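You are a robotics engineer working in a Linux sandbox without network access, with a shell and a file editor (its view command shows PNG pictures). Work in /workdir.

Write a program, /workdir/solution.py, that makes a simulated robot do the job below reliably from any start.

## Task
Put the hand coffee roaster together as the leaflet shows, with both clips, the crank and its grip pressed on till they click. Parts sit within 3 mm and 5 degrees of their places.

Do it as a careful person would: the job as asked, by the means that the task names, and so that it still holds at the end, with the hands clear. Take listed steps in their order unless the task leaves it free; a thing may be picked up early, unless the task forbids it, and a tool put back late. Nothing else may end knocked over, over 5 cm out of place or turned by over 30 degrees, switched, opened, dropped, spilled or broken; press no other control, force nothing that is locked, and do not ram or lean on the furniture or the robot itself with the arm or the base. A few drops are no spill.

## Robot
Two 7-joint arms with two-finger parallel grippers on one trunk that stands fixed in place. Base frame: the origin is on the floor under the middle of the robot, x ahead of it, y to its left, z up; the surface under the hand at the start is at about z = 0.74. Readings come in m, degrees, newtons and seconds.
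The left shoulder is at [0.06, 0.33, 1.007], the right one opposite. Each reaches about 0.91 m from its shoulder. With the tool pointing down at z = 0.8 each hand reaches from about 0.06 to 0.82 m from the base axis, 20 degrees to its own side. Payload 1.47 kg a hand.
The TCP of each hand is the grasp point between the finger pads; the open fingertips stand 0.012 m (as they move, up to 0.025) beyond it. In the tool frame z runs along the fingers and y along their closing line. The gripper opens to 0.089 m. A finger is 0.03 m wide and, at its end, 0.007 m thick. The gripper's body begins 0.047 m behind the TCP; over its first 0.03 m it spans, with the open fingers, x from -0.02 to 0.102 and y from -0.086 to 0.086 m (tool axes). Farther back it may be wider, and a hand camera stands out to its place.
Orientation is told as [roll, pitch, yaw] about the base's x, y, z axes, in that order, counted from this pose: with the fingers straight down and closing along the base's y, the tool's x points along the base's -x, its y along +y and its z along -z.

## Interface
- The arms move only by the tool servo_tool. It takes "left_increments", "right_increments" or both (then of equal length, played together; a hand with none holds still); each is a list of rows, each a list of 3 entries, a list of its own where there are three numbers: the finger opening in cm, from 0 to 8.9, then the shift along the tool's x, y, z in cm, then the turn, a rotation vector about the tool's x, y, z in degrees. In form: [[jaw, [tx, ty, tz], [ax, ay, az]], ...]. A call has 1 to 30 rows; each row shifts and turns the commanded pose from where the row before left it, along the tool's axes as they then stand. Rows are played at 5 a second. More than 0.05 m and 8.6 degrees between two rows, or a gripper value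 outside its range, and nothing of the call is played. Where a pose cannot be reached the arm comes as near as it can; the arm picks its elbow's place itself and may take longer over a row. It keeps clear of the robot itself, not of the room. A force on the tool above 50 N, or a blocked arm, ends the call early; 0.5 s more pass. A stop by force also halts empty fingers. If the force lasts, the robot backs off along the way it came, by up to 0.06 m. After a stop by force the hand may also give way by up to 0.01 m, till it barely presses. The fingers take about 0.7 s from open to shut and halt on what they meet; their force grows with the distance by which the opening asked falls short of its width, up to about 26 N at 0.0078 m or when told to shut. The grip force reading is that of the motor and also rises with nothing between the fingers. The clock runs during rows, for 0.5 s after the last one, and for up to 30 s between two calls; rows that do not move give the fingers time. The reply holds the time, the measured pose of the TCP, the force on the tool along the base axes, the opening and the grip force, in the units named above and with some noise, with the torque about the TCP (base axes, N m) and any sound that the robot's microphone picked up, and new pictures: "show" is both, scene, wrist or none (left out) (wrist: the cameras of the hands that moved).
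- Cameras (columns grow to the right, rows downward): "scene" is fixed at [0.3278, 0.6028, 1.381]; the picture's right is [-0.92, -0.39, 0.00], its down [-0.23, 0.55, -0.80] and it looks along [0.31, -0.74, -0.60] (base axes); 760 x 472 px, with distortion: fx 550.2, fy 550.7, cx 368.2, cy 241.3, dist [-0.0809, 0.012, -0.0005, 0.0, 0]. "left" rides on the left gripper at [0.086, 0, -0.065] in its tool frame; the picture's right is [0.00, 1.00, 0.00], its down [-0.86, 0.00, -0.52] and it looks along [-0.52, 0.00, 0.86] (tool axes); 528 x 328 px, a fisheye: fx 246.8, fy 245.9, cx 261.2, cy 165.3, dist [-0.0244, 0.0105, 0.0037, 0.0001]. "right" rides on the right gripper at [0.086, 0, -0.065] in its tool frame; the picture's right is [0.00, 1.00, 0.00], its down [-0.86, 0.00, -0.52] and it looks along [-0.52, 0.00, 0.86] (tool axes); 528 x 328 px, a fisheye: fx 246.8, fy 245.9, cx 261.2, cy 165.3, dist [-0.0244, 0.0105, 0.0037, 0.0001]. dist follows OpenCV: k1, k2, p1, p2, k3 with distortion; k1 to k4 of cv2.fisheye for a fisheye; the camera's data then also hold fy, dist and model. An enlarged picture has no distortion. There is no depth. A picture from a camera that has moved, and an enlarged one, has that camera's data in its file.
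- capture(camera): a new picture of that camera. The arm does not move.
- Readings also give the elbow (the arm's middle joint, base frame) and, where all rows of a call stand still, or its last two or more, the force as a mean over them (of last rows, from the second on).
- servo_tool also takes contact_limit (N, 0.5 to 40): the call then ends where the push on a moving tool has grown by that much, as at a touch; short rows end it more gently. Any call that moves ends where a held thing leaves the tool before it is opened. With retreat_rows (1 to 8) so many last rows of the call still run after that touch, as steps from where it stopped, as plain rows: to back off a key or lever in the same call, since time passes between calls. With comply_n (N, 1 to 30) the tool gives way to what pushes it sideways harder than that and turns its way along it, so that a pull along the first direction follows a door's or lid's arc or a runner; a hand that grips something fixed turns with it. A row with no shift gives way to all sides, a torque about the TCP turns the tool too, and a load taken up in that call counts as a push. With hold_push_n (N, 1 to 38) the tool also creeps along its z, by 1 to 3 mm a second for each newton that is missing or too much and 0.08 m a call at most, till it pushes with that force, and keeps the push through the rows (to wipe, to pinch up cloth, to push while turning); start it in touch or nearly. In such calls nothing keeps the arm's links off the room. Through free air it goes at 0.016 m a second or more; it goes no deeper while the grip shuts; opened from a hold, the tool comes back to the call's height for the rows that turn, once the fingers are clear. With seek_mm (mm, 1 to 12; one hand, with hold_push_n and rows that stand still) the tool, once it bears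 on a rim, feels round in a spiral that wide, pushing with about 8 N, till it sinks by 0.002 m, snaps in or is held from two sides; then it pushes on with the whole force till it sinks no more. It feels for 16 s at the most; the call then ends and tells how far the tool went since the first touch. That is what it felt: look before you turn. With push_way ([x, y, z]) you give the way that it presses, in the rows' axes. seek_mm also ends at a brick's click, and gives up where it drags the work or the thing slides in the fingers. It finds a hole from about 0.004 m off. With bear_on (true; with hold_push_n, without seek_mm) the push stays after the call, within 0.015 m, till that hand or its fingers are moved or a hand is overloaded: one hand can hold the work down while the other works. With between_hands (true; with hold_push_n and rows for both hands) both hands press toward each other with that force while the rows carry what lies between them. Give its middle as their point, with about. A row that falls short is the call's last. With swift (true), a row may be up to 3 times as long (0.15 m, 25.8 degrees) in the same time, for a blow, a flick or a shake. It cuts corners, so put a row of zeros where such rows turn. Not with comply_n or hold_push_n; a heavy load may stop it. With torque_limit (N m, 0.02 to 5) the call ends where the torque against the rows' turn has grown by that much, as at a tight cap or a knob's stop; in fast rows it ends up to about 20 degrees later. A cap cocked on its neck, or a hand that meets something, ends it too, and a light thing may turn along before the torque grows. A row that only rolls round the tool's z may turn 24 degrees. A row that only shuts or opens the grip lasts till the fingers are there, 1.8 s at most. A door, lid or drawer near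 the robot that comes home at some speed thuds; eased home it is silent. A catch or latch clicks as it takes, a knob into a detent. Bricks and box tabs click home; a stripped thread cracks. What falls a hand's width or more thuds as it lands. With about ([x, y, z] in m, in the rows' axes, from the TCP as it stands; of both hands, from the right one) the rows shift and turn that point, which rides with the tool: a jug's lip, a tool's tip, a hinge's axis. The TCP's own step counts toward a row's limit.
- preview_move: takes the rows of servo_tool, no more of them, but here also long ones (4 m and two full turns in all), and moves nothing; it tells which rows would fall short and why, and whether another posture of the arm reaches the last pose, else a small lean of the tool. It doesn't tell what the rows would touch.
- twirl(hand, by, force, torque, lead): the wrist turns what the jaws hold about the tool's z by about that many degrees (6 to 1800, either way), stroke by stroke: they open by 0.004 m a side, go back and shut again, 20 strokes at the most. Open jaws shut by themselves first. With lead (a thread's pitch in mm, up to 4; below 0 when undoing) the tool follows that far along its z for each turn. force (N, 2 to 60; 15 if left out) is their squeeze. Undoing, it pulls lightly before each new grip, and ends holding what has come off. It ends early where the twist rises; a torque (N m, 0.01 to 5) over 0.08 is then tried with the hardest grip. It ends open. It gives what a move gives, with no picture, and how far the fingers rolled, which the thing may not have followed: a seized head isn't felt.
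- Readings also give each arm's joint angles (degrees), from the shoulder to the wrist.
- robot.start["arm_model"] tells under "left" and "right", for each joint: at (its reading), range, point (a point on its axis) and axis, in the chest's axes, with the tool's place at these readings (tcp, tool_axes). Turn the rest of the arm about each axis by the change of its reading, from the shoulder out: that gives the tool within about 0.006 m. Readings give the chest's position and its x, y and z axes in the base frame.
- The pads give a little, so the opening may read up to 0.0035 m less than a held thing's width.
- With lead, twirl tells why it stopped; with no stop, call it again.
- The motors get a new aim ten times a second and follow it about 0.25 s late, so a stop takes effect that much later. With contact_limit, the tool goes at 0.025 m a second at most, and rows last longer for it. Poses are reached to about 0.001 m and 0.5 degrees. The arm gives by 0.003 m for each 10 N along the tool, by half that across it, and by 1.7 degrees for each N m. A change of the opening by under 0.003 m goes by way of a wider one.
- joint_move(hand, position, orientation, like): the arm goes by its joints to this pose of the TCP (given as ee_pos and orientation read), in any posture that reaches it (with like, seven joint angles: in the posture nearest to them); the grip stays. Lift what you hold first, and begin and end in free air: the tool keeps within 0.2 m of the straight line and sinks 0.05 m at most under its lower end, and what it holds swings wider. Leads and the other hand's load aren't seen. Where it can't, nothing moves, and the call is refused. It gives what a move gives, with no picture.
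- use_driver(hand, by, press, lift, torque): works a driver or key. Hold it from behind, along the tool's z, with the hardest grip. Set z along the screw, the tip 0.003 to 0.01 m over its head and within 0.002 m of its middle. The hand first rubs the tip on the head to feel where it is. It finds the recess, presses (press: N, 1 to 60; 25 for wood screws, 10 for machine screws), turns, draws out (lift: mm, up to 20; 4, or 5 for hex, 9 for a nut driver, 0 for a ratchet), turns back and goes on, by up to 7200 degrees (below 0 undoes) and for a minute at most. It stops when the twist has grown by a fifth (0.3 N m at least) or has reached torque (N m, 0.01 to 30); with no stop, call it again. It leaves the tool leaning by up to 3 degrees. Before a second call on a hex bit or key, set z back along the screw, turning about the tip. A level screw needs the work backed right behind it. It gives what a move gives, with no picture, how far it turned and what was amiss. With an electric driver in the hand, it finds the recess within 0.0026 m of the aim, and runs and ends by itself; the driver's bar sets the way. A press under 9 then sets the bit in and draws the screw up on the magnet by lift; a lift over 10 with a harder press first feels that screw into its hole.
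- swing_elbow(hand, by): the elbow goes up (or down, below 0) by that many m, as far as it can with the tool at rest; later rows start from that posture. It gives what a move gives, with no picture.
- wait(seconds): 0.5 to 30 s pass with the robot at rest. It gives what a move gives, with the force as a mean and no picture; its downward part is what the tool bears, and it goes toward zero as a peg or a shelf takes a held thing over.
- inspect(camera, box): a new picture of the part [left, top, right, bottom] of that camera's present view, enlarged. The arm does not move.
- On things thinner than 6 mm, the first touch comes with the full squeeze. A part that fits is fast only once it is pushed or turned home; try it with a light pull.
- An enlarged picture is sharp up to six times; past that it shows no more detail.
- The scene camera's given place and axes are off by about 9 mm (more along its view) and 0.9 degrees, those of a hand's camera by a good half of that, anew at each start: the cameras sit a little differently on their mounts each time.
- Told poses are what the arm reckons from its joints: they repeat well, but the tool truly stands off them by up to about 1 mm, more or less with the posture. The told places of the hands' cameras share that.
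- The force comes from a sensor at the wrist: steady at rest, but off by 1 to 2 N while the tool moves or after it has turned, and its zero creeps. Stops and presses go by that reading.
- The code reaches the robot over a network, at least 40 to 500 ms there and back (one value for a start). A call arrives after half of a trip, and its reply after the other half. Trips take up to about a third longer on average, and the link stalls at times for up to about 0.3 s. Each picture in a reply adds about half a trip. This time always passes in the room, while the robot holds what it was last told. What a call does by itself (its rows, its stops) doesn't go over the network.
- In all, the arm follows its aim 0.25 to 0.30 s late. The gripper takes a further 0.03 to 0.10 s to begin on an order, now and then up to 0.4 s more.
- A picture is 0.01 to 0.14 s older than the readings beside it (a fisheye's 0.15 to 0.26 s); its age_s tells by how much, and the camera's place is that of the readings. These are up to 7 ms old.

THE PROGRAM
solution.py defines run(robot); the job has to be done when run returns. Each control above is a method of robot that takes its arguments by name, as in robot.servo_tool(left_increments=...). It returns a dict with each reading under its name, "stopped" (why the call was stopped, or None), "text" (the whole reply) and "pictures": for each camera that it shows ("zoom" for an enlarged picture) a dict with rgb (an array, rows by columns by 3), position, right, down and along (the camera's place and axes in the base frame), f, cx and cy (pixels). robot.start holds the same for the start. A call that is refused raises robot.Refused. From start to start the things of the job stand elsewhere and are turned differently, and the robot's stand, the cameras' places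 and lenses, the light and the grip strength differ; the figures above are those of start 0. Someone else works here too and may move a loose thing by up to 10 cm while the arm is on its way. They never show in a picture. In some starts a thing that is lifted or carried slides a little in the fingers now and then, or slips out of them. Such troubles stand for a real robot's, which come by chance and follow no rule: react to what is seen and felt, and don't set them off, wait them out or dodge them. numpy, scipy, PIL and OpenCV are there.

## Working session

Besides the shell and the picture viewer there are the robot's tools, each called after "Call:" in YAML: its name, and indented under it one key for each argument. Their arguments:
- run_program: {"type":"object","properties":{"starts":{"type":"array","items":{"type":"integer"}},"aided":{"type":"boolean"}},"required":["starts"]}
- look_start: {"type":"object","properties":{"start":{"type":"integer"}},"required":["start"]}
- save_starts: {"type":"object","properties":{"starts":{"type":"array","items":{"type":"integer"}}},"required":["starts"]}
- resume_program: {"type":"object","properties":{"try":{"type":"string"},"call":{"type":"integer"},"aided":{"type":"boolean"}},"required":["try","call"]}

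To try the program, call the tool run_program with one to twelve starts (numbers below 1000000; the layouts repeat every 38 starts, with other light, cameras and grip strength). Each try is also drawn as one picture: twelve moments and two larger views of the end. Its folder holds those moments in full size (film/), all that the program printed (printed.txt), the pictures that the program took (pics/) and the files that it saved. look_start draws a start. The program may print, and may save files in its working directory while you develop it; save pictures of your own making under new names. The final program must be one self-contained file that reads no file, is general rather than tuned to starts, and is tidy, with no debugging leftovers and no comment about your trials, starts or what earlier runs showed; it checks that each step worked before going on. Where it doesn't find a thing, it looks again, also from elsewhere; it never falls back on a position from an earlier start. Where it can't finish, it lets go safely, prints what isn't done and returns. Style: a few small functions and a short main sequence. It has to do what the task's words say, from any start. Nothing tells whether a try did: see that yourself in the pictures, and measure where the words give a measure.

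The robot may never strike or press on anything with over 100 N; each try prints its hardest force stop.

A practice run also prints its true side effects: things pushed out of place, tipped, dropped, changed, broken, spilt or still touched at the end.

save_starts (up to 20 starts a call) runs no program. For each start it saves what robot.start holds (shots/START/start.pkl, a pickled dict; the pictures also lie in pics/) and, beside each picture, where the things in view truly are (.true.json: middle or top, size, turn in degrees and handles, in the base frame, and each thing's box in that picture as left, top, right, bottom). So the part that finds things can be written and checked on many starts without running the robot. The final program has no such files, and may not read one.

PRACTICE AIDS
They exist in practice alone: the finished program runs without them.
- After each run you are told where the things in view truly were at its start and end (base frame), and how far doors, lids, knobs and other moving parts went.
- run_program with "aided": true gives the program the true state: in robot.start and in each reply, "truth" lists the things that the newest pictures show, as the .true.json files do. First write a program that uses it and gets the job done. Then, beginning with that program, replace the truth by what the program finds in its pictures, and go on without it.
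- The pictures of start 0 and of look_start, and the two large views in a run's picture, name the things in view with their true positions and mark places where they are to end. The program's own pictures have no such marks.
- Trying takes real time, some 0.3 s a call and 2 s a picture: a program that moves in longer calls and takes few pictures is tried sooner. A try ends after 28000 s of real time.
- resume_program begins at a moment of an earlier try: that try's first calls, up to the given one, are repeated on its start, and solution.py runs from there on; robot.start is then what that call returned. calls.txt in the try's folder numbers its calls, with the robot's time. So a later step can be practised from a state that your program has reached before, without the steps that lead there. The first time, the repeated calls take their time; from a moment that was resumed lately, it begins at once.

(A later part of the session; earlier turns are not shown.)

```bash
cd /workdir; wc -l src/*; cat src/a_geom.py src/b_parts.py
```

```text
  233 src/a_geom.py
  109 src/b_parts.py
  149 src/c_view.py
  133 src/d_find.py
  176 src/e_hand.py
   79 src/f_plan.py
  281 src/g_steps.py
   14 src/h_main.py
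 1174 total
"""Assembles the hand coffee roaster of the leaflet, guided by the two hand cameras.

Lengths are in millimetres and angles in degrees; poses are 4 x 4 matrices in the base frame.
"""
from dataclasses import dataclass
from functools import lru_cache
from itertools import product

import cv2
import numpy as np
from numpy.linalg import inv, norm
from scipy.ndimage import maximum_filter1d
from scipy.optimize import least_squares
from scipy.spatial import ConvexHull
from scipy.spatial.transform import Rotation

TABLE = 740.0


class Trouble(Exception):
    """A step that did not work out."""


# ---------------------------------------------------------------- poses

def frame(origin=(0, 0, 0), axes=np.eye(3)):
    pose = np.eye(4)
    pose[:3, :3], pose[:3, 3] = axes, origin
    return pose


def shift(x=0.0, y=0.0, z=0.0):
    return frame((x, y, z))


def turn(x=0.0, y=0.0, z=0.0):
    """The pose that turns by this rotation vector."""
    return frame(axes=cv2.Rodrigues(np.radians([x, y, z], dtype=float))[0])


def nudge(six):
    return shift(*six[:3]) @ turn(*six[3:])


def offset(pose):
    """The six numbers that nudge() would need for this pose."""
    return np.r_[pose[:3, 3], Rotation.from_matrix(pose[:3, :3]).as_rotvec(degrees=True)]


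def apply(pose, points):
    """The points as moved by a pose, or by each of a stack of poses."""
    origin = pose[:3, 3] if pose.ndim == 2 else pose[..., None, :3, 3]
    return np.asarray(points) @ pose[..., :3, :3].swapaxes(-1, -2) + origin


def heading(pose):
    return np.degrees(np.arctan2(pose[1, 0], pose[0, 0]))


def unit(vectors):
    return vectors / (norm(vectors, axis=-1, keepdims=True) + 1e-9)


def dot(a, b):
    return (a * b).sum(-1)


def angle(a, b):
    return np.degrees(np.arccos(np.clip(dot(a, b), -1, 1)))


def steps_between(a, b, pace):
    """Poses that lead straight from a to b, at most this far and 8 degrees apart."""
    six = offset(inv(a) @ b)
    count = int(max(norm(six[:3]) / pace, norm(six[3:]) / 8.3)) + 1
    return [a @ nudge(six * k / count) for k in range(1, count + 1)]


DOWN = turn(y=180)


# ---------------------------------------------------------------- solid models

def hull_planes(hull):
    return hull.equations[np.unique(hull.equations.round(4), axis=0, return_index=True)[1]]


def hull_edges(hull):
    """Rows of: start, end, and the normals of the two faces that meet there."""
    normals = hull.equations[:, :3]
    return np.array([[*hull.points[np.delete(hull.simplices[a], k)], normals[a], normals[b]]
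                     for a, around in enumerate(hull.neighbors) for k, b in enumerate(around)
                     if a < b and normals[a] @ normals[b] < 0.9999])


def span_inside(planes, starts, ways, margin):
    """Where the rays enter and leave a convex body that is grown by the margin."""
    room = margin - planes[:, 3] - starts @ planes[:, :3].T
    slope = ways @ planes[:, :3].T + 1e-12
    reach = room / slope
    return np.where(slope < 0, reach, 0).max(1), np.where(slope > 0, reach, np.inf).min(1)


class Solid:
    """The convex hull of some corners, less that of a hollow."""

    def __init__(self, corners, hollow=None):
        self.corners, self.hollow_corners = np.array(corners, float), hollow
        hulls = [ConvexHull(c) for c in (corners, hollow) if c is not None]
        self.planes, *self.hollows = [hull_planes(h) for h in hulls]
        self.edges = np.concatenate([hull_edges(h) for h in hulls])

    def moved(self, pose):
        hollow = self.hollow_corners
        return Solid(apply(pose, self.corners), None if hollow is None else apply(pose, hollow))

    def hides(self, points, ways):
        enter, leave = span_inside(self.planes, points, ways, -0.15)
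        hit = enter < leave
        for planes in self.hollows:
            first, last = span_inside(planes, points, ways, 0.15)
            hit &= (first > enter) | (last < leave)
        return hit

    def distance(self, points):
        outer, *inner = [(points @ p[:, :3].T + p[:, 3]).max(1) for p in (self.planes, *self.hollows)]
        return np.max([outer, *[-d for d in inner]], axis=0)

    def first_hit(self, starts, way):
        """How far each ray goes before it meets the solid."""
        enter, leave = span_inside(self.planes, starts, way, 0)
        for planes in self.hollows:
            first, last = span_inside(planes, starts, way, 0.01)
            enter = np.where((first <= enter) & (enter < last), last, enter)
        return np.where(enter < leave, enter, np.inf)


def box(xs, ys, zs):
    """A pair gives the two sides; a single number gives a width about zero."""
    return Solid(list(product(*[(-s / 2, s / 2) if np.isscalar(s) else s for s in (xs, ys, zs)])))


def circles(*profile):
    angles = np.linspace(0, 2 * np.pi, 40, endpoint=False)
    return [(d / 2 * np.cos(a), d / 2 * np.sin(a), z) for d, z in profile for a in angles]


def disc(diameter, low, high, bore=None, floor=None):
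    hollow = circles((bore, floor or low), (bore, high)) if bore else None
    return Solid(circles((diameter, low), (diameter, high)), hollow)


def lathed(*profile):
    """A convex round body, from (diameter, height) pairs."""
    return Solid(circles(*profile))


def plate(outline, thickness):
    return Solid([(x, y, z) for x, z in outline for y in (-thickness / 2, thickness / 2)])


def mirrored(*solids, x=False, y=False):
    signs = product((1, -1) if x else (1,), (1, -1) if y else (1,))
    return [s.moved(np.diag([a, b, 1.0, 1.0])) for a, b in signs for s in solids]


class Shape:
    """A union of solids, with points spread along its edges."""

    def __init__(self, *solids):
        self.solids = solids
        self.corners = np.concatenate([s.corners for s in solids])
        self.low, self.high = self.corners.min(0), self.corners.max(0)
        self.middle, self.radius = (self.low + self.high) / 2, norm(self.high - self.low) / 2
        edges = np.concatenate([s.edges for s in solids])
        lengths = norm(edges[:, 1] - edges[:, 0], axis=1)
        ends = np.cumsum(lengths)
        marks = np.arange(0.2, ends[-1], self.radius / 25)
        k = np.searchsorted(ends, marks)
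        self.tangents = (edges[k, 1] - edges[k, 0]) / lengths[k, None]
        self.points = edges[k, 1] - self.tangents * (ends[k] - marks)[:, None]
        self.normals = edges[k, 2:]
        self.sharp = (edges[k, 2] * edges[k, 3]).sum(1) < 0.85

    def hides(self, points, eye):
        return np.any([s.hides(points, eye - points) for s in self.solids], axis=0)

    def distance(self, points):
        return np.min([s.distance(points) for s in self.solids], axis=0)

    def outline(self, eye):
        """Points and tangents of the edges that an eye at this place sees."""
        facing = np.einsum('nij,nj->ni', self.normals, eye - self.points) > 0
        k = np.flatnonzero(self.sharp | (facing[:, 0] != facing[:, 1]))
        k = k[~self.hides(self.points[k], eye)]
        return self.points[k], self.tangents[k]


@dataclass(eq=False)
class Thing:
    shape: Shape
    pose: np.ndarray
    holder: 'Thing' = None

    @property
    def middle(self):
        return apply(self.pose, self.shape.middle)

    @property
    def corners(self):
        return apply(self.pose, self.shape.corners)

    def moved(self, motion):
        return Thing(self.shape, motion @ self.pose)

    def hides(self, points, eye):
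        near = norm(np.cross(unit(points - eye), self.middle - eye), axis=1) < self.shape.radius
        if near.any():
            near[near] = self.shape.hides(apply(inv(self.pose), points[near]), apply(inv(self.pose), eye))
        return near


def outlines(things, eye, others=()):
    """Points and tangents of the things' edges that the eye sees past the others."""
    found = []
    for thing in things:
        points, tangents = thing.shape.outline(apply(inv(thing.pose), eye))
        points, tangents = apply(thing.pose, points), tangents @ thing.pose[:3, :3].T
        seen = np.ones(len(points), bool)
        for other in {*things, *others} - {thing}:
            seen[seen] = ~other.hides(points[seen], eye)
        found.append(np.hstack([points, tangents])[seen])
    return np.hsplit(np.concatenate(found), 2)


# ---------------------------------------------------------------- the kit

# Colours: the lowest and the highest warmth (red over blue), redness (red over green) and brightness.
DARK = (-0.3, -0.2, 0.0), (0.12, 0.1, 9.0)
PALE = (-0.2, -0.2, 4.9), (0.25, 0.12, 9.0)
BRASS = (0.2, -0.2, 0.0), (9.0, 0.3, 9.0)
BROWN = (0.15, 0.1, 0.0), (9.0, 0.7, 9.0)
WARM = (0.12, -0.2, 0.0), (9.0, 9.0, 9.0)


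class Part(Shape):
    """A kind of part.

    turns: in how many turns about its z it is the same. pinches: where the fingers can take it, as
    (point, heading of the pads, width). load: the (part, pose) pairs that it holds at first.
    """

    def __init__(self, name, colour, turns, pinches, solids, load=()):
        super().__init__(*solids)
        self.name, self.colour, self.pinches, self.load = name, colour, pinches, load
        self.round = turns > 2
        self.symmetries = np.array([turn(z=360 * k / turns) for k in range(turns)])


ROUND = 24
BASE = Part('base', DARK, 2, [((0, 0, 18), 0, 82.2)],
            [box(159, 93, (0.5, 10)),
             *mirrored(box((52.7, 57.3), 82.2, (10, 28)), box((66.5, 70.9), 82.2, (10, 28)), x=True),
             *mirrored(box((57.3, 66.5), (36.6, 41.1), (10, 28)), x=True, y=True),
             *mirrored(box(105.4, (30.1, 33.4), (10, 21.6)), box(105.4, (37.4, 41.1), (10, 21.6)), y=True)])
PAN = Part('chaff pan', PALE, 2, [((0, 0, 19), 0, 58)],
           [Solid(box(103, 58, (0, 22)).corners, box(99, 54, (3, 22)).corners), disc(50, 3, 9, bore=46.6)])
CUP = Part('burner cup', BRASS, ROUND, [((0, 0, 25), 0, 44)], [disc(44, 0, 28, bore=38, floor=3)])
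WICK = Part('wick', PALE, ROUND, [((0, 0, 14), 0, 32.8)], [lathed((30, 0), (32.8, 1.5), (32.8, 17))])
RING = Part('flame ring', DARK, ROUND, [((0, 0, 12), 0, 43.8)],
            [disc(34.5, 0, 6, bore=25), disc(43.8, 6, 14, bore=25)])
LID = Part('snuffer lid', BROWN, ROUND, [((0, 0, 18.5), 0, 15.9)],
           [disc(22, 0, 6), disc(29.8, 6, 9), disc(12, 9, 12), disc(15.9, 12, 21.5)])
STAND = Part('stand', WARM, 2, [((0, 0, 109), 0, 8), ((0, 0, 105), 90, 43.6)],
             [plate([(-36, 0), (36, 0), (36, 40), (21.8, 88.5), (-21.8, 88.5), (-36, 40)], 8),
              *mirrored(box((10.4, 21.8), 8, (88.5, 112)), x=True)])
SHIELD = Part('wind shield', BROWN, 2, [((0, 0, 49), 0, 3)], [box(104, 3, (0, 52))])
BEARING = Part('bearing block', BRASS, 2, [((0, 0, 12.5), 0, 15)],
               [box(20, 15, (0, 4.5)),
                *mirrored(plate([(4.5, 4.5), (10, 4.5), (10, 15.5), (6, 15.5), (4.5, 12.5)], 15), x=True),
                *mirrored(box((10, 15), (4.8, 7.5), (0, 15.5)), x=True, y=True)])
DRUM = Part('drum', PALE, 1, [((0, 0, 3), 0, 56)],
            [s.moved(turn(y=90)) for s in (disc(56, -48, 48), disc(16, -53, 53), disc(7.8, -73, 72.5),
                                           disc(13, 72.5, 78.7), lathed((6.8, 78.7), (6.8, 90), (4.2, 92)))])
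CLIP = Part('clip', DARK, 2, [((0, 0, 15), 90, 43.8)],
            [box(43.8, 15.7, (8.5, 18)), *mirrored(box(44, (4.5, 7.9), (0, 8.5)), y=True)])
CRANK = Part('crank', DARK, 1, [((0, 0, 11), 0, 20)],
             [disc(20, 0, 14, bore=7.6), box((9, 45.8), 13.1, (0, 6)),
              lathed((7, 6), (7, 24), (5, 26)).moved(shift(38))])
GRIP = Part('grip', BROWN, ROUND, [((0, 0, 30), 0, 22.2)],
            [lathed((16, 0), (16.2, 3)), lathed((16.2, 3), (22.2, 11), (22.2, 33), (15, 37))])
RACK = Part('rack', WARM, 1, [],
            [box(110, (-69, 72), (0, 6)),
             *[box(110, ys, (6, 20)) for ys in ((-69, -59), (-55, -21), (-17, 14.5), (23.5, 52.5), (61.5, 72))]],
            load=[(part, shift(0, y, 6)) for part, y in ((SHIELD, -57), (SHIELD, -19), (STAND, 19), (STAND, 57))])
CRADLE = Part('cradle', WARM, 1, [], mirrored(box(88, (21, 30), (0, 12)), y=True), load=[(DRUM, shift(z=33))])
KIT = (BASE, RACK, CRADLE, PAN, CUP, WICK, RING, LID, GRIP, CRANK, BEARING, BEARING, CLIP, CLIP)


# ---------------------------------------------------------------- the gripper

def rounded(half_width, far, corner, ys):
    arc = np.radians(np.linspace(0, 90, 6))
    return Solid([(side * (half_width - corner + corner * np.cos(a)), y, z + way * corner * np.sin(a))
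                  for side in (1, -1) for way, z in ((1, far - corner), (-1, corner - 39.4))
                  for a in arc for y in ys])


FINGER = Shape(rounded(14.65, -2.05, 3, (0, 2.08)), rounded(15.2, 0, 4, (2.08, 7.23)))
KNUCKLE = Shape(Solid([(x, y, z) for x in (-12, 12) for y, z in ((7, -14), (15, -40), (42, -58), (2, -58))]))
MOUNT = frame((86, 0, -65), Rotation.from_matrix([[0, -.8563, -.5165], [1, 0, 0], [0, -.5165, .8563]]).as_matrix())


def fingertip(gap):
    """How far the fingertips stand beyond the TCP at this opening."""
    return np.sqrt(55 ** 2 - (gap / 2 - 8.9) ** 2) - 28.6


def fingers(tool, gap, shape=FINGER):
    return [Thing(shape, tool @ turn(z=side) @ shift(0, gap / 2, fingertip(gap))) for side in (0, 180)]


def lattice(xs, ys, zs, step):
    """Points on the faces of a box."""
    ticks = [np.linspace(low, high, int((high - low) / step) + 2) for low, high in (xs, ys, zs)]
    points = np.array(list(product(*ticks)))
    return points[((points == points.min(0)) | (points == points.max(0))).any(1)]


@lru_cache
def gripper(width, opening):
    """Points on the hand, in its own frame, that bound it while it shuts from this opening to this width."""
    finger = np.r_[lattice((-15.2, 15.2), (0, 1), (-39, 0), 5), lattice((-15.2, 15.2), (0, 1), (-58, -46), 8)]
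    outside = opening / 2 + np.interp(finger[:, 2], (-58, -39, -14, 0), (42, 16, 7.3, 7.3))
    finger[:, 1] = width / 2 + finger[:, 1] * (outside - width / 2)
    finger[:, 2] += fingertip(width)
    links = max(opening / 2 + 44, 60)
    return np.concatenate([finger, finger * (1, -1, 1),
                           lattice((-23, 23), (-links, links), (-77, -45), 12),
                           lattice((58, 107), (-28, 28), (-92, -44), 10),
                           lattice((-40, 60), (-62, 62), (-150, -77), 20),
                           lattice((-50, 50), (-50, 50), (-290, -150), 26)]).astype(np.float32)
```

```bash
cd /workdir; cat src/c_view.py src/d_find.py
```

```text
# ---------------------------------------------------------------- pictures

def sample(image, pixels):
    grid = pixels.astype(np.float32).reshape(-1, 2)
    rows = np.pad(grid, ((0, -len(grid) % 512), (0, 0))).reshape(-1, 512, 2)
    values = cv2.remap(image, rows, None, cv2.INTER_LINEAR)
    return values.reshape(-1, image.shape[2])[:len(grid)].reshape(*pixels.shape[:-1], -1)


def told_camera(picture):
    axes = np.array([picture['right'], picture['down'], picture['along']]).T
    return frame(1000 * np.array(picture['position']), Rotation.from_matrix(axes).as_matrix())


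class View:
    """An enlarged picture of a hand's camera, with that camera's pose."""

    def __init__(self, picture, gap, correction):
        self.picture, self.f, self.centre = picture, picture['f'], np.array([picture['cx'], picture['cy']])
        self.tone, self.blurred = np.log(picture['rgb'].astype(np.float32) + 25), {}
        self.tool = told_camera(picture) @ inv(MOUNT)
        self.fingers, self.knuckles = fingers(self.tool, gap), fingers(self.tool, gap, KNUCKLE)
        self.correct(correction)
        self.clear = np.ones(self.tone.shape[:2], np.float32)
        for thing in self.fingers + self.knuckles:
            cv2.fillConvexPoly(self.clear, cv2.convexHull(self.pixels(thing.corners).astype(np.int32)), 0)

    def correct(self, correction):
        self.camera = told_camera(self.picture) @ correction
        self.eye = self.camera[:3, 3]

    def pixels(self, points):
        seen = (points - self.eye) @ self.camera[:3, :3]
        return self.f * seen[..., :2] / seen[..., 2:] + self.centre

    def shows(self, pixels, border=4):
        return ((pixels > border) & (pixels < np.array(self.tone.shape[1::-1]) - 1 - border)).all(-1)

    def scale(self, point):
        """Pixels to a millimetre at this point."""
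        return self.f / ((point - self.eye) @ self.camera[:3, 2])

    def trace(self, points, tangents):
        """Pixels of edge points and the edges' normals in the picture."""
        pixels = self.pixels(points)
        along = self.pixels(points + 0.1 * tangents) - pixels
        return pixels, unit(along[..., ::-1] * (1, -1))

    def edges(self, things, others=()):
        """Points and tangents of the things' edges, as far as the picture shows them."""
        points, tangents = outlines(things, self.eye, [*others, *self.fingers, *self.knuckles])
        shown = self.shows(self.pixels(points))
        return points[shown], tangents[shown]

    def contrast(self, pixels, normals, blur):
        if blur not in self.blurred:
            self.blurred[blur] = slope_products(self.tone, blur)
        return across(sample(self.blurred[blur], pixels), normals[..., 0], normals[..., 1])


def slope_products(tone, blur):
    smooth = cv2.GaussianBlur(tone, (0, 0), blur)
    slopes = [cv2.Sobel(smooth, -1, *order) * blur / 8 for order in ((1, 0), (0, 1))]
    return np.dstack([cv2.transform(slopes[a] * slopes[b], np.full((1, 3), 1 / 3)) for a, b in ((0, 0), (0, 1), (1, 1))])


def across(products, nx, ny):
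    """How strongly the colour changes along this normal, less how strongly it does square to it."""
    xx, xy, yy = np.moveaxis(products, -1, 0)
    power = np.maximum(xx * (nx * nx) + xy * (2 * nx * ny) + yy * (ny * ny), 0)
    return np.maximum(np.sqrt(power) - np.sqrt(np.maximum(xx + yy - power, 0)), 0)


def saturate(contrast):
    return contrast ** 2 / (contrast ** 2 + 0.02 ** 2)


def has_colour(tone, colour):
    red, green, blue = np.moveaxis(tone, -1, 0)
    features = np.stack([red - blue, red - green, green], axis=-1)
    return ((features > colour[0]) & (features < colour[1])).all(-1)


def nearest_edges(view, pixels, normals, reach):
    """For each point: the step along its normal to the likeliest edge, and that edge's weight."""
    steps = np.linspace(-2.5, 2.5, 2 * int(5 * reach) + 1) * reach
    profile = view.contrast(pixels[:, None] + normals[:, None] * steps[:, None], normals[:, None], 1.0)
    before, here, after = profile[:, :-2], profile[:, 1:-1], profile[:, 2:]
    merit = saturate(here) * (here >= before) * (here > after) * np.exp(-0.5 * (steps[1:-1] / reach) ** 2)
    k = np.arange(len(pixels)), merit.argmax(1)
    fine = 0.5 * (after[k] - before[k]) / np.maximum(2 * here[k] - before[k] - after[k], 1e-6)
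    return steps[k[1] + 1] + fine.clip(-0.5, 0.5) * (steps[1] - steps[0]), merit[k]


def fit_edges(shots, motion, freedom, reaches=(4, 3, 2, 2, 1.5, 1.2)):
    """The numbers x for which motion(x, view) lays the outlines onto the edges in the views.

    shots holds (view, points, tangents); freedom tells how far each number is likely to stray
    from zero. Also gives the support: the share of the outlines that the pictures bear out.
    """
    freedom = np.array(freedom, float)
    x, steps = np.zeros(len(freedom)), np.diag(freedom) * 1e-3
    for reach in reaches:
        matrix, pull, merits = np.eye(len(x)), -x / np.maximum(freedom, 1e-9), []
        for view, points, tangents in shots:
            pose = motion(x, view)
            pixels, normals = view.trace(apply(pose, points), tangents @ pose[:3, :3].T)
            miss, merit = nearest_edges(view, pixels, normals, reach)
            slopes = 1e3 * np.array([dot(view.pixels(apply(motion(x + s, view), points)) - pixels, normals)
                                     for s in steps])
            weighted = slopes * merit / (3 * reach) ** 2
            matrix, pull = matrix + weighted @ slopes.T, pull + weighted @ miss
            merits.append(merit)
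        x += np.linalg.solve(matrix, pull) * freedom
    return x, np.concatenate(merits).mean()


def best_trial(shots, pivot, spread, steps):
    """Tries motions about the pivot on a grid, and gives the one that puts most outline on edges."""
    radius = max(norm(points - points.mean(0), axis=1).max() for _, points, _ in shots)
    steps = [*steps] + [np.degrees(steps[0] / radius)] * 3
    grid = np.array(list(product(*[np.linspace(-s, s, 2 * int(np.ceil(s / d)) + 1) for s, d in zip(spread, steps)])))
    trials = np.tile(np.eye(4), (len(grid), 1, 1))
    trials[:, :3, :3], trials[:, :3, 3] = Rotation.from_rotvec(grid[:, 3:], degrees=True).as_matrix(), grid[:, :3]
    trials, score = pivot @ trials @ inv(pivot), 0
    axes = trials[:, :3, :3].transpose(0, 2, 1)
    for view, points, tangents in shots:
        k = np.linspace(0, len(points) - 1, min(len(points), 200)).astype(int)
        pixels, normals = view.trace(points[k] @ axes + trials[:, None, :3, 3], tangents[k] @ axes)
        blur = max(1.0, round(0.5 * steps[0] * view.scale(points.mean(0))))
        score = score + saturate(view.contrast(pixels, normals, blur) / 2).mean(1)
    return trials[np.argmax(score * (1 - 0.02 * ((grid / np.maximum(spread, 1e-9)) ** 2).sum(1)))]


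def register(views, things, others, spread, freedom, pivot=None):
    """The motion that takes these things to where the views show them, and its support.

    spread bounds the search and freedom the fit after it, as nudges of the pivot.
    """
    pivot = shift(*things[0].middle) if pivot is None else pivot
    facing = [view for view in views if view.shows(view.pixels(things[0].corners)).any()]
    shots = [shot for shot in ((view, *view.edges(things, others)) for view in facing) if len(shot[1]) > 30]
    if not shots:
        return np.eye(4), 0.0
    rough = best_trial(shots, pivot, spread, [max(spread[:3]) / 8 + 0.2] * 3)
    x, support = fit_edges(shots, lambda x, _: rough @ pivot @ nudge(x) @ inv(pivot), freedom)
    return rough @ pivot @ nudge(x) @ inv(pivot), support


# ---------------------------------------------------------------- finding parts

CORNER, CELL, CELLS, WAYS = np.array([230.0, -470.0]), 1.5, (492, 630), 8
XS, YS = np.meshgrid(*[start + CELL * np.arange(count) for start, count in zip(CORNER, CELLS)])


def ground_plan(view, z):
    """The cells of the table's map that the view may show, its picture of them at height z, and which it shows."""
    corners = np.array(list(product(*[(0, n) for n in view.tone.shape[1::-1]]))) - view.centre
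    rays = np.c_[corners, np.full(4, view.f)] @ view.camera[:3, :3].T
    reached = ((view.eye + rays * (view.eye[2] - z) / np.maximum(-rays[:, 2:], 1))[:, :2] - CORNER) / CELL
    low = np.clip(reached.min(0), 0, np.subtract(CELLS, 8)).astype(int)
    high = np.clip(reached.max(0), low + 8, CELLS).astype(int)
    level = view.camera[:3, :3].T @ np.c_[np.eye(3)[:, :2] * CELL, np.r_[CORNER + CELL * low, z] - view.eye]
    lens = np.array([[view.f, 0, view.centre[0]], [0, view.f, view.centre[1]], [0, 0, 1]])
    tone, shown = [cv2.warpPerspective(image, lens @ level, high - low, flags=cv2.INTER_LINEAR | cv2.WARP_INVERSE_MAP,
                                       borderMode=border)
                   for image, border in ((view.tone, cv2.BORDER_REPLICATE), (view.clear, cv2.BORDER_CONSTANT))]
    return np.s_[low[1]:high[1], low[0]:high[0]], tone, shown


def edge_maps(views, z, colour, pool):
    """For each of several directions: where the views agree on an edge at height z, beside this colour."""
    maps, count = np.zeros((WAYS, *CELLS[::-1]), np.float32), np.full(CELLS[::-1], 0.3, np.float32)
    for view in views:
        cells, tone, shown = ground_plan(view, z)
        products = slope_products(tone, 0.7)
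        gate = shown * cv2.dilate(has_colour(tone, colour).astype(np.uint8), np.ones((3, 3)))
        count[cells] += shown
        for edges, a in zip(maps, np.pi * np.arange(WAYS, dtype=np.float32) / WAYS):
            edges[cells] += saturate(across(products, np.cos(a), np.sin(a)) / 1.5) * gate
    maps = [cv2.GaussianBlur(m / count, (0, 0), 0.6 * pool) for m in maps]
    return np.array([(m - 0.7 * cv2.blur(m, (5 * pool + 4,) * 2))[::pool, ::pool] for m in maps])


def template(things):
    """The level edges on top of the things, which stand about the origin: points, normals and colours."""
    rows, above = [], np.array([0, 0, 1e5])
    for thing in things:
        points, tangents = outlines([thing], above, things)
        inward = unit((thing.middle - points) * (1, 1, 0))
        k = (abs(tangents[:, 2]) < 0.7) & ~thing.hides(points + 0.6 * inward, above)
        normals = np.cross(tangents[k], (0, 0, 1))
        normals *= np.where(dot(normals, points[k]) < 0, -1, 1)[:, None]
        rows += [(p, np.degrees(np.arctan2(n[1], n[0])), thing.shape.colour) for p, n in zip(points[k], normals)]
    return [np.array(column) for column in zip(*[rows[k] for k in np.linspace(0, len(rows) - 1, 90).astype(int)])]


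def sightings(views, things, turns, allowed, count):
    """The likeliest motions that put the things, which stand at the origin, onto allowed cells of the table."""
    middle = shift(*-np.mean([t.middle[:2] for t in things], axis=0))
    points, normals, colours = template([t.moved(middle) for t in things])
    radius, sides = norm(points[:, :2], axis=1).max(), np.round(normals / 90).astype(int) % 4
    pool = 1 if radius < 35 else 2
    cell, allowed = CELL * pool, allowed[::pool, ::pool]
    rim = int(radius / cell) + 2
    layers = np.unique(np.c_[np.round(points[:, 2] / 3 / pool), colours.reshape(-1, 6)], axis=0, return_inverse=True)[1]
    maps = [np.pad(edge_maps(views, TABLE + points[layers == k, 2].mean(), colours[layers == k][0], pool),
                   ((0, 0), (rim, rim), (rim, rim))) for k in range(layers.max() + 1)]
    best, headings = np.zeros(allowed.shape, np.float32), np.zeros(allowed.shape)
    for yaw in np.arange(0, 360 / turns, np.degrees(2 * cell / radius)):
        spots = np.round(apply(turn(z=yaw), points)[:, :2] / cell).astype(int) + rim
        ways = np.round((normals + yaw) / 180 * WAYS).astype(int) % WAYS
        sums = np.zeros((4, *best.shape), np.float32)
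        for (i, j), way, layer, side in zip(spots, ways, layers, sides):
            sums[side] += maps[layer][way, j:j + len(best), i:i + len(best.T)]
        score = np.maximum(sums, 0).prod(0) * allowed
        headings[score > best] = yaw
        best = np.maximum(best, score)
    for _ in range(count):
        j, i = np.unravel_index(best.argmax(), best.shape)
        yield shift(*(CORNER + cell * np.array([i, j])), TABLE) @ turn(z=headings[j, i]) @ middle
        cv2.circle(best, (int(i), int(j)), 9, 0, -1)


def distances(things):
    """How far each cell of the map is from the nearest of these things."""
    free = np.ones(CELLS[::-1], np.uint8)
    for thing in things:
        cv2.fillConvexPoly(free, cv2.convexHull(((thing.corners[:, :2] - CORNER) / CELL).astype(np.int32)), 0)
    return CELL * np.minimum(cv2.distanceTransform(free, cv2.DIST_L2, 3), 1e3)


def find(views, things, others, near=None):
    """The motion that takes the things, which stand at the origin, to where the views show them; or None."""
    part = things[0].shape
    upright = things[0].pose[2, 2] > 0.99
    allowed = (distances(others) > 6) & (XS < 910) & (abs(YS) < 420)
    if near is not None:
        allowed &= np.hypot(XS - near[0], YS - near[1]) < 150
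    twist = 0 if part.round and upright else 150 / part.radius
    found = []
    guesses = list(sightings(views, things, len(part.symmetries) if upright else 1, allowed, 6 if part.radius < 50 else 2))
    for rough in guesses + [guess @ turn(z=180) for guess in guesses if part.load]:
        motion, support = register(views, [t.moved(rough) for t in things], others,
                                   (3, 3, 0, 0, 0, twist), (2, 2, 1, 0, 0, twist / 2))
        found.append((support, motion @ rough))
    support, motion = max(found, key=lambda entry: entry[0])
    return level(motion) if support > 0.33 else None


def level(pose):
    """The pose set down flat on the table."""
    return shift(*pose[:2, 3], TABLE) @ turn(z=heading(pose))


def surroundings(views, things):
    """Heights of what is not of the kit: warm-coloured clutter, and the leaflets' slopes at the back."""
    warmth = np.full(CELLS[::-1], np.inf, np.float32)
    for view in views:
        cells, tone, shown = ground_plan(view, TABLE)
        warmth[cells] = np.minimum(warmth[cells], np.where(shown > 0.9, tone[..., 0] - tone[..., 2], np.inf))
    clutter = (warmth > 0.2) & np.isfinite(warmth) & (distances(things) > 14)
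    clutter = cv2.morphologyEx(clutter.astype(np.uint8), cv2.MORPH_OPEN, np.ones((4, 4)))
    lines = edge_maps(views, TABLE, PALE, 1)[0].sum(0) * (XS[0] > 720)
    foot = XS[0, np.argmax(lines > 0.6 * lines.max())]
    slope = 1.8 * (XS - foot + 5)
    for x, y, _ in (thing.middle for thing in things if thing.corners[:, 0].max() > foot - 5):
        slope[abs(YS - y) < 45] = 0
    return (TABLE + np.maximum(np.where(clutter, 50, 1.5), slope)).astype(np.float32)


def has_label(views, base):
    """How much brighter than the rest of that side the place of the FRONT label is."""
    xs, zs = np.meshgrid(np.arange(-45, 45.1, 0.5), np.arange(3, 7.1, 0.5))
    points, marks = apply(base, np.dstack([xs, np.full(xs.shape, -46.5), zs])), [0.0]
    for view in views:
        if angle(unit(view.eye - points[0, 90]), -base[:3, 1]) < 78:
            light = sample(view.tone, view.pixels(points))[..., 1].mean(0)
            marks.append(light[abs(xs[0]) < 12].mean() - np.median(light[abs(xs[0]) > 18]))
    return max(marks)
```

```bash
cd /workdir; cat src/e_hand.py src/f_plan.py
```

```text
# ---------------------------------------------------------------- the arms

WIDE = 88.9


class Hand:
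    def __init__(self, robot, side):
        self.robot, self.side, self.reply = robot, side, robot.start
        self.sign = 1 if side == 'left' else -1
        self.opening, self.correction, self.matches = WIDE, np.eye(4), []
        self.held, self.grasp = None, None

    @property
    def pose(self):
        axes = Rotation.from_euler('xyz', self.reply[f'{self.side}_orientation'], degrees=True).as_matrix()
        return frame(1000 * np.array(self.reply[f'{self.side}_ee_pos']), axes) @ DOWN

    @property
    def gap(self):
        return 1000 * self.reply[f'{self.side}_finger_gap']

    def posture(self, poses):
        """With the elbow up: the stretch from shoulder to wrist, the wrist's bend, and the last joint's spin."""
        axis = poses[..., :3, 2]
        wrist = flange = poses[..., :3, 3] - 247 * axis - (60, 330 * self.sign, 1007)
        for _ in range(5):
            stretch = norm(wrist, axis=-1)
            elbow = np.arccos(np.clip((stretch ** 2 + 351 ** 2 - 298 ** 2) / (2 * 351 * stretch), -1, 1))
            slope = (np.arcsin(wrist[..., 2] / stretch) - elbow - np.radians(12.7))[..., None]
            forearm = unit(wrist * (1, 1, 0)) * np.cos(slope) + np.sin(slope) * (0, 0, 1)
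            side = unit(forearm - axis * dot(forearm, axis)[..., None])
            wrist = flange - 76 * side
        bend = angle(forearm, axis) * np.sign(dot(side, unit(wrist * (1, 1, 0))) + 0.5)
        return stretch, bend, np.degrees(np.arctan2(dot(side, poses[..., :3, 1]), dot(side, poses[..., :3, 0])))

    def strain(self, poses):
        """What it costs to hold these poses; infinite where the arm cannot."""
        stretch, bend, spin = self.posture(poses)
        able = (stretch > 230) & (stretch < 636) & (bend > 14) & (bend < 150) & (abs(spin) < 163)
        return np.where(able, ((stretch - 440) / 190) ** 4 + (spin / 160) ** 6 + (18 / bend) ** 4, np.inf)

    def spun(self, pose, spin):
        return pose @ turn(z=self.posture(pose)[2] - spin)

    def play(self, poses, rests=0, **options):
        """Sends the hand through the poses, one to a row; tells whether nothing stopped it."""
        steps = [offset(inv(a) @ b) for a, b in zip([self.pose, *poses], poses)] + [np.zeros(6)] * rests
        rows = [[self.opening / 10, (step[:3] / 10).tolist(), step[3:].tolist()] for step in steps]
        for k in range(0, len(rows), 30):
            self.reply = self.robot.servo_tool(**{f'{self.side}_increments': rows[k:k + 30]}, **options)
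            if self.reply['stopped']:
                return False
        return True

    def move(self, *goals, pace=42, rests=1, **options):
        poses = [p for a, b in zip([self.pose, *goals], goals) for p in steps_between(a, b, pace)]
        return self.play(poses, rests, **options)

    def set_opening(self, opening):
        self.opening = min(opening, WIDE)
        self.play([], rests=2)

    def unfold(self, pose):
        """Goes to the pose by the joints, into the posture with the elbow up."""
        x, y = pose[:2, 3] - (60, 330 * self.sign)
        like = [-self.sign * np.degrees(np.arctan2(y, x)), -20, 0, 140, 0, 60, self.sign * self.posture(pose)[2]]
        angles = Rotation.from_matrix((pose @ DOWN)[:3, :3]).as_euler('xyz', degrees=True)
        self.reply = self.robot.joint_move(hand=self.side, position=(pose[:3, 3] / 1000).tolist(),
                                           orientation=angles.tolist(), like=[float(a) for a in like])

    def look(self, point, radius):
        """An enlarged picture of what lies within this radius of the point."""
        lens = self.robot.start['pictures'][self.side]
        ray = apply(inv(self.pose @ MOUNT), point)
        centre = lens['f'] * np.arctan2(norm(ray[:2]), ray[2]) * unit(ray[:2]) + (lens['cx'], lens['cy'])
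        half = np.clip(lens['f'] * np.arctan2(radius, norm(ray)), 44, 150)
        centre = np.clip(centre, half, np.array(lens['rgb'].shape[1::-1]) - half)
        reply = self.robot.inspect(camera=self.side, box=np.r_[centre - half, centre + half].astype(int).tolist())
        return View(reply['pictures']['zoom'], self.gap, self.correction)


class Bench:
    """The two hands, and all that is known of the table."""

    def __init__(self, robot):
        self.hands = [Hand(robot, side) for side in ('left', 'right')]
        self.things, self.base = [], None
        self.ground = np.full(CELLS[::-1], TABLE + 1.5, np.float32)

    def other(self, hand):
        return self.hands[hand is self.hands[0]]

    def family(self, thing):
        """The thing with all that it holds."""
        return [thing, *[other for other in self.things if other.holder is thing]]

    def rest(self, things):
        return [other for other in self.things if other not in things]

    def carry(self, thing, motion):
        for member in self.family(thing):
            member.pose = motion @ member.pose

    def heights(self, without):
        heights = self.ground.copy()
        for thing in self.rest(without):
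            for solid in thing.shape.solids:
                (left, near), (right, far) = [cells_at(f(apply(thing.pose, solid.corners), 0)) for f in (np.min, np.max)]
                cells = np.s_[near:far + 1, left:right + 1]
                starts = apply(inv(thing.pose), np.c_[XS[cells].ravel(), YS[cells].ravel(), np.full(XS[cells].size, 2e3)])
                tops = 2e3 - solid.first_hit(starts, -thing.pose[2:3, :3])
                heights[cells] = np.maximum(heights[cells], tops.reshape(XS[cells].shape))
        return heights


def cells_at(points):
    return np.clip(((points[..., :2] - CORNER) / CELL + 0.5).astype(int), 0, np.subtract(CELLS, 1))


def height_under(points, heights):
    cells = cells_at(points)
    return heights[cells[..., 1], cells[..., 0]]


def widened(heights, margin):
    return cv2.dilate(heights, cv2.getStructuringElement(cv2.MORPH_ELLIPSE, (2 * int(margin / CELL) + 1,) * 2))


def route(bench, hand, goal):
    """Poses on the way to the goal, raised over all that stands in between; the last joint keeps off its stop."""
    start, held = hand.pose, [hand.held] if hand.held else []
    spins, way = hand.posture(np.array([start, goal]))[2], goal[:3, 3] - start[:3, 3]
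    swing = unit(np.cross(start[:3, 2], goal[:3, 2])) * angle(start[:3, 2], goal[:3, 2])
    count = int(max(norm(way) / 36, np.hypot(norm(swing), spins[1] - spins[0]) / 7)) + 2
    poses = np.array([hand.spun(shift(*start[:3, 3] + s * way) @ turn(*s * swing) @ frame(axes=start[:3, :3]),
                                spins[0] + s * (spins[1] - spins[0])) for s in np.linspace(0, 1, count)])
    points = np.concatenate([gripper(0, WIDE)[::3], *[apply(hand.grasp, t.shape.points[::5]) for t in held]])
    points = apply(poses, points)
    heights = np.maximum(widened(bench.heights(held), 20), TABLE + 25)
    lifts = np.maximum((height_under(points, heights) + 18 - points[..., 2]).max(1), 0)
    poses[:, 2, 3] += maximum_filter1d(lifts, 3)
    return [*poses, goal]


def travel(bench, hand, goal):
    for _ in range(3):
        hand.move(*route(bench, hand, goal), pace=48, rests=2)
        if hand.held:
            check_hold(hand)
        if norm(offset(inv(goal) @ hand.pose)) < 4:
            return
    raise Trouble(f'the {hand.side} hand does not get to its place')


def check_hold(hand):
    hand.held.pose = hand.pose @ hand.grasp
    if hand.gap < 1:
        raise Trouble(f'the {hand.held.shape.name} has slipped out of the fingers')


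def park(bench, hand):
    """Takes the hand out of the other's way."""
    place = shift(340, 390 * hand.sign, 1000)
    if norm(hand.pose[:3, 3] - place[:3, 3]) > 20:
        travel(bench, hand, hand.spun(place @ DOWN, np.clip(hand.posture(hand.pose)[2], -120, 120)))


def vantage(hand, eye, target):
    """A pose of the hand that puts its camera at the eye with the target in view; or None."""
    poses = np.array([shift(*eye) @ turn(z=yaw) @ turn(y=pitch) @ DOWN @ shift(*-MOUNT[:3, 3])
                      for pitch in (0, 15, 30) for yaw in range(0, 360, 10)])
    aside = angle((poses @ MOUNT)[:, :3, 2], unit(np.subtract(target, eye)))
    costs = hand.strain(poses) + np.where(aside < 35, (aside / 18) ** 2, np.inf) + 8 * (1 + poses[:, 2, 2])
    return poses[costs.argmin()] if np.isfinite(costs.min()) else None


# ---------------------------------------------------------------- choosing a grasp

SLACK, HOVER = 8.0, 55.0


@dataclass
class Plan:
    """Which hand takes a part, its poses at the part and at the part's next place, and the part's width there."""
    hand: Hand
    pick: np.ndarray
    place: np.ndarray
    width: float


@lru_cache
def grasps(part):
    """For each pinch of the part: its width, the hand's poses on the part, and what each of them costs."""
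    found = []
    for point, pads, width in part.pinches:
        centre = shift(*point) @ turn(z=pads)
        sheet = np.array(list(product(range(-40, 41), (width / 2 - 0.4,), range(-40, 41))))
        patch = apply(centre, sheet[part.distance(apply(centre, sheet)) < 0])
        hand, poses, costs = gripper(width + 1, width + 1)[::2], [], []
        for tilt, flip, depth, side in product(range(-180, 180, 10), (0, 180) if len(part.symmetries) == 1 else (0,),
                                               (3, 5, 8, 12, 18, 26, 33), (0, -8, 8)):
            pose = centre @ turn(y=180 + tilt) @ turn(z=flip) @ shift(side, 0, depth - fingertip(width))
            x, _, z = (apply(inv(pose), patch) - (0, 0, fingertip(width))).T
            pressed = x[(abs(x) < 13) & (z < -2.5) & (z > -38)]
            near = apply(pose, hand)
            near = near[((near > part.low - 1) & (near < part.high + 1)).all(1)]
            if len(pressed) > 12 and (part.distance(near) > 0).all():
                poses.append(pose)
                costs.append(20 / np.sqrt(len(pressed)) + abs(side) / 10 + abs(tilt) / 20)
        found.append((width, np.array(poses), np.array(costs)))
    return found


def crowding(poses, width, maps):
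    """What the nearness of other things costs at these poses; infinite where the hand would touch one."""
    hand, costs = gripper(width, min(width + SLACK, WIDE)), np.full(poses.shape[:-2], np.inf)
    bulky = np.clip(-hand[:, 2] / 40, 0, 1)
    for k in np.flatnonzero((poses[..., 2, 2] < -0.1).any(1)):
        usable = poses[k, :, 2, 2] < -0.1
        points = apply(poses[k, usable].astype(np.float32), hand)
        cells = cells_at(points)
        cells = cells[..., 1] * CELLS[0] + cells[..., 0]
        touches = [(heights.ravel()[cells] + 0.8 + margin * bulky > points[..., 2]).any(1) for margin, heights in maps]
        costs[k, usable] = np.where(touches[0], np.inf, np.sum(touches[1:], axis=0))
    return costs


def plan(bench, hands, thing, target, doubt=0.0, hover=shift(z=HOVER)):
    """The cheapest way to take the thing from where it is to the target pose, or None; doubt varies the choice."""
    heights = bench.heights(bench.family(thing))
    maps = [(margin, widened(heights, margin)) for margin in (1.5, 4.5, 9, 18)]
    best, chosen = np.inf, None
    for width, poses, costs in grasps(thing.shape):
        ends = [(pose @ thing.shape.symmetries)[:, None] @ poses for pose in (thing.pose, target)]
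        room = [crowding(end, width, maps) + doubt * np.random.random(end.shape[:2]) for end in ends]
        for hand in hands:
            pick, place = [cost + np.maximum(hand.strain(end), hand.strain(back @ end))
                           for cost, end, back in zip(room, ends, (shift(z=HOVER), hover))]
            totals = costs + pick.min(0) + place.min(0)
            k = totals.argmin()
            if totals[k] < best:
                spins = [hand.posture(end[:, k])[2] for end in ends]
                i = (pick[:, k] + abs(spins[0] - hand.posture(hand.pose)[2]) / 300).argmin()
                j = (place[:, k] + abs(spins[1] - spins[0][i]) / 300).argmin()
                best, chosen = totals[k], Plan(hand, ends[0][i, k], ends[1][j, k], width)
    return chosen


def open_spots(bench, thing, poses):
    """For each of these poses of the thing: how far it would stay from everything else."""
    room = np.where(bench.ground > TABLE + 5, 0, distances(bench.rest(bench.family(thing))))
    points = lattice(*zip(thing.shape.low, thing.shape.high), 10)
    return height_under(apply(poses, points), room).min(1)
```

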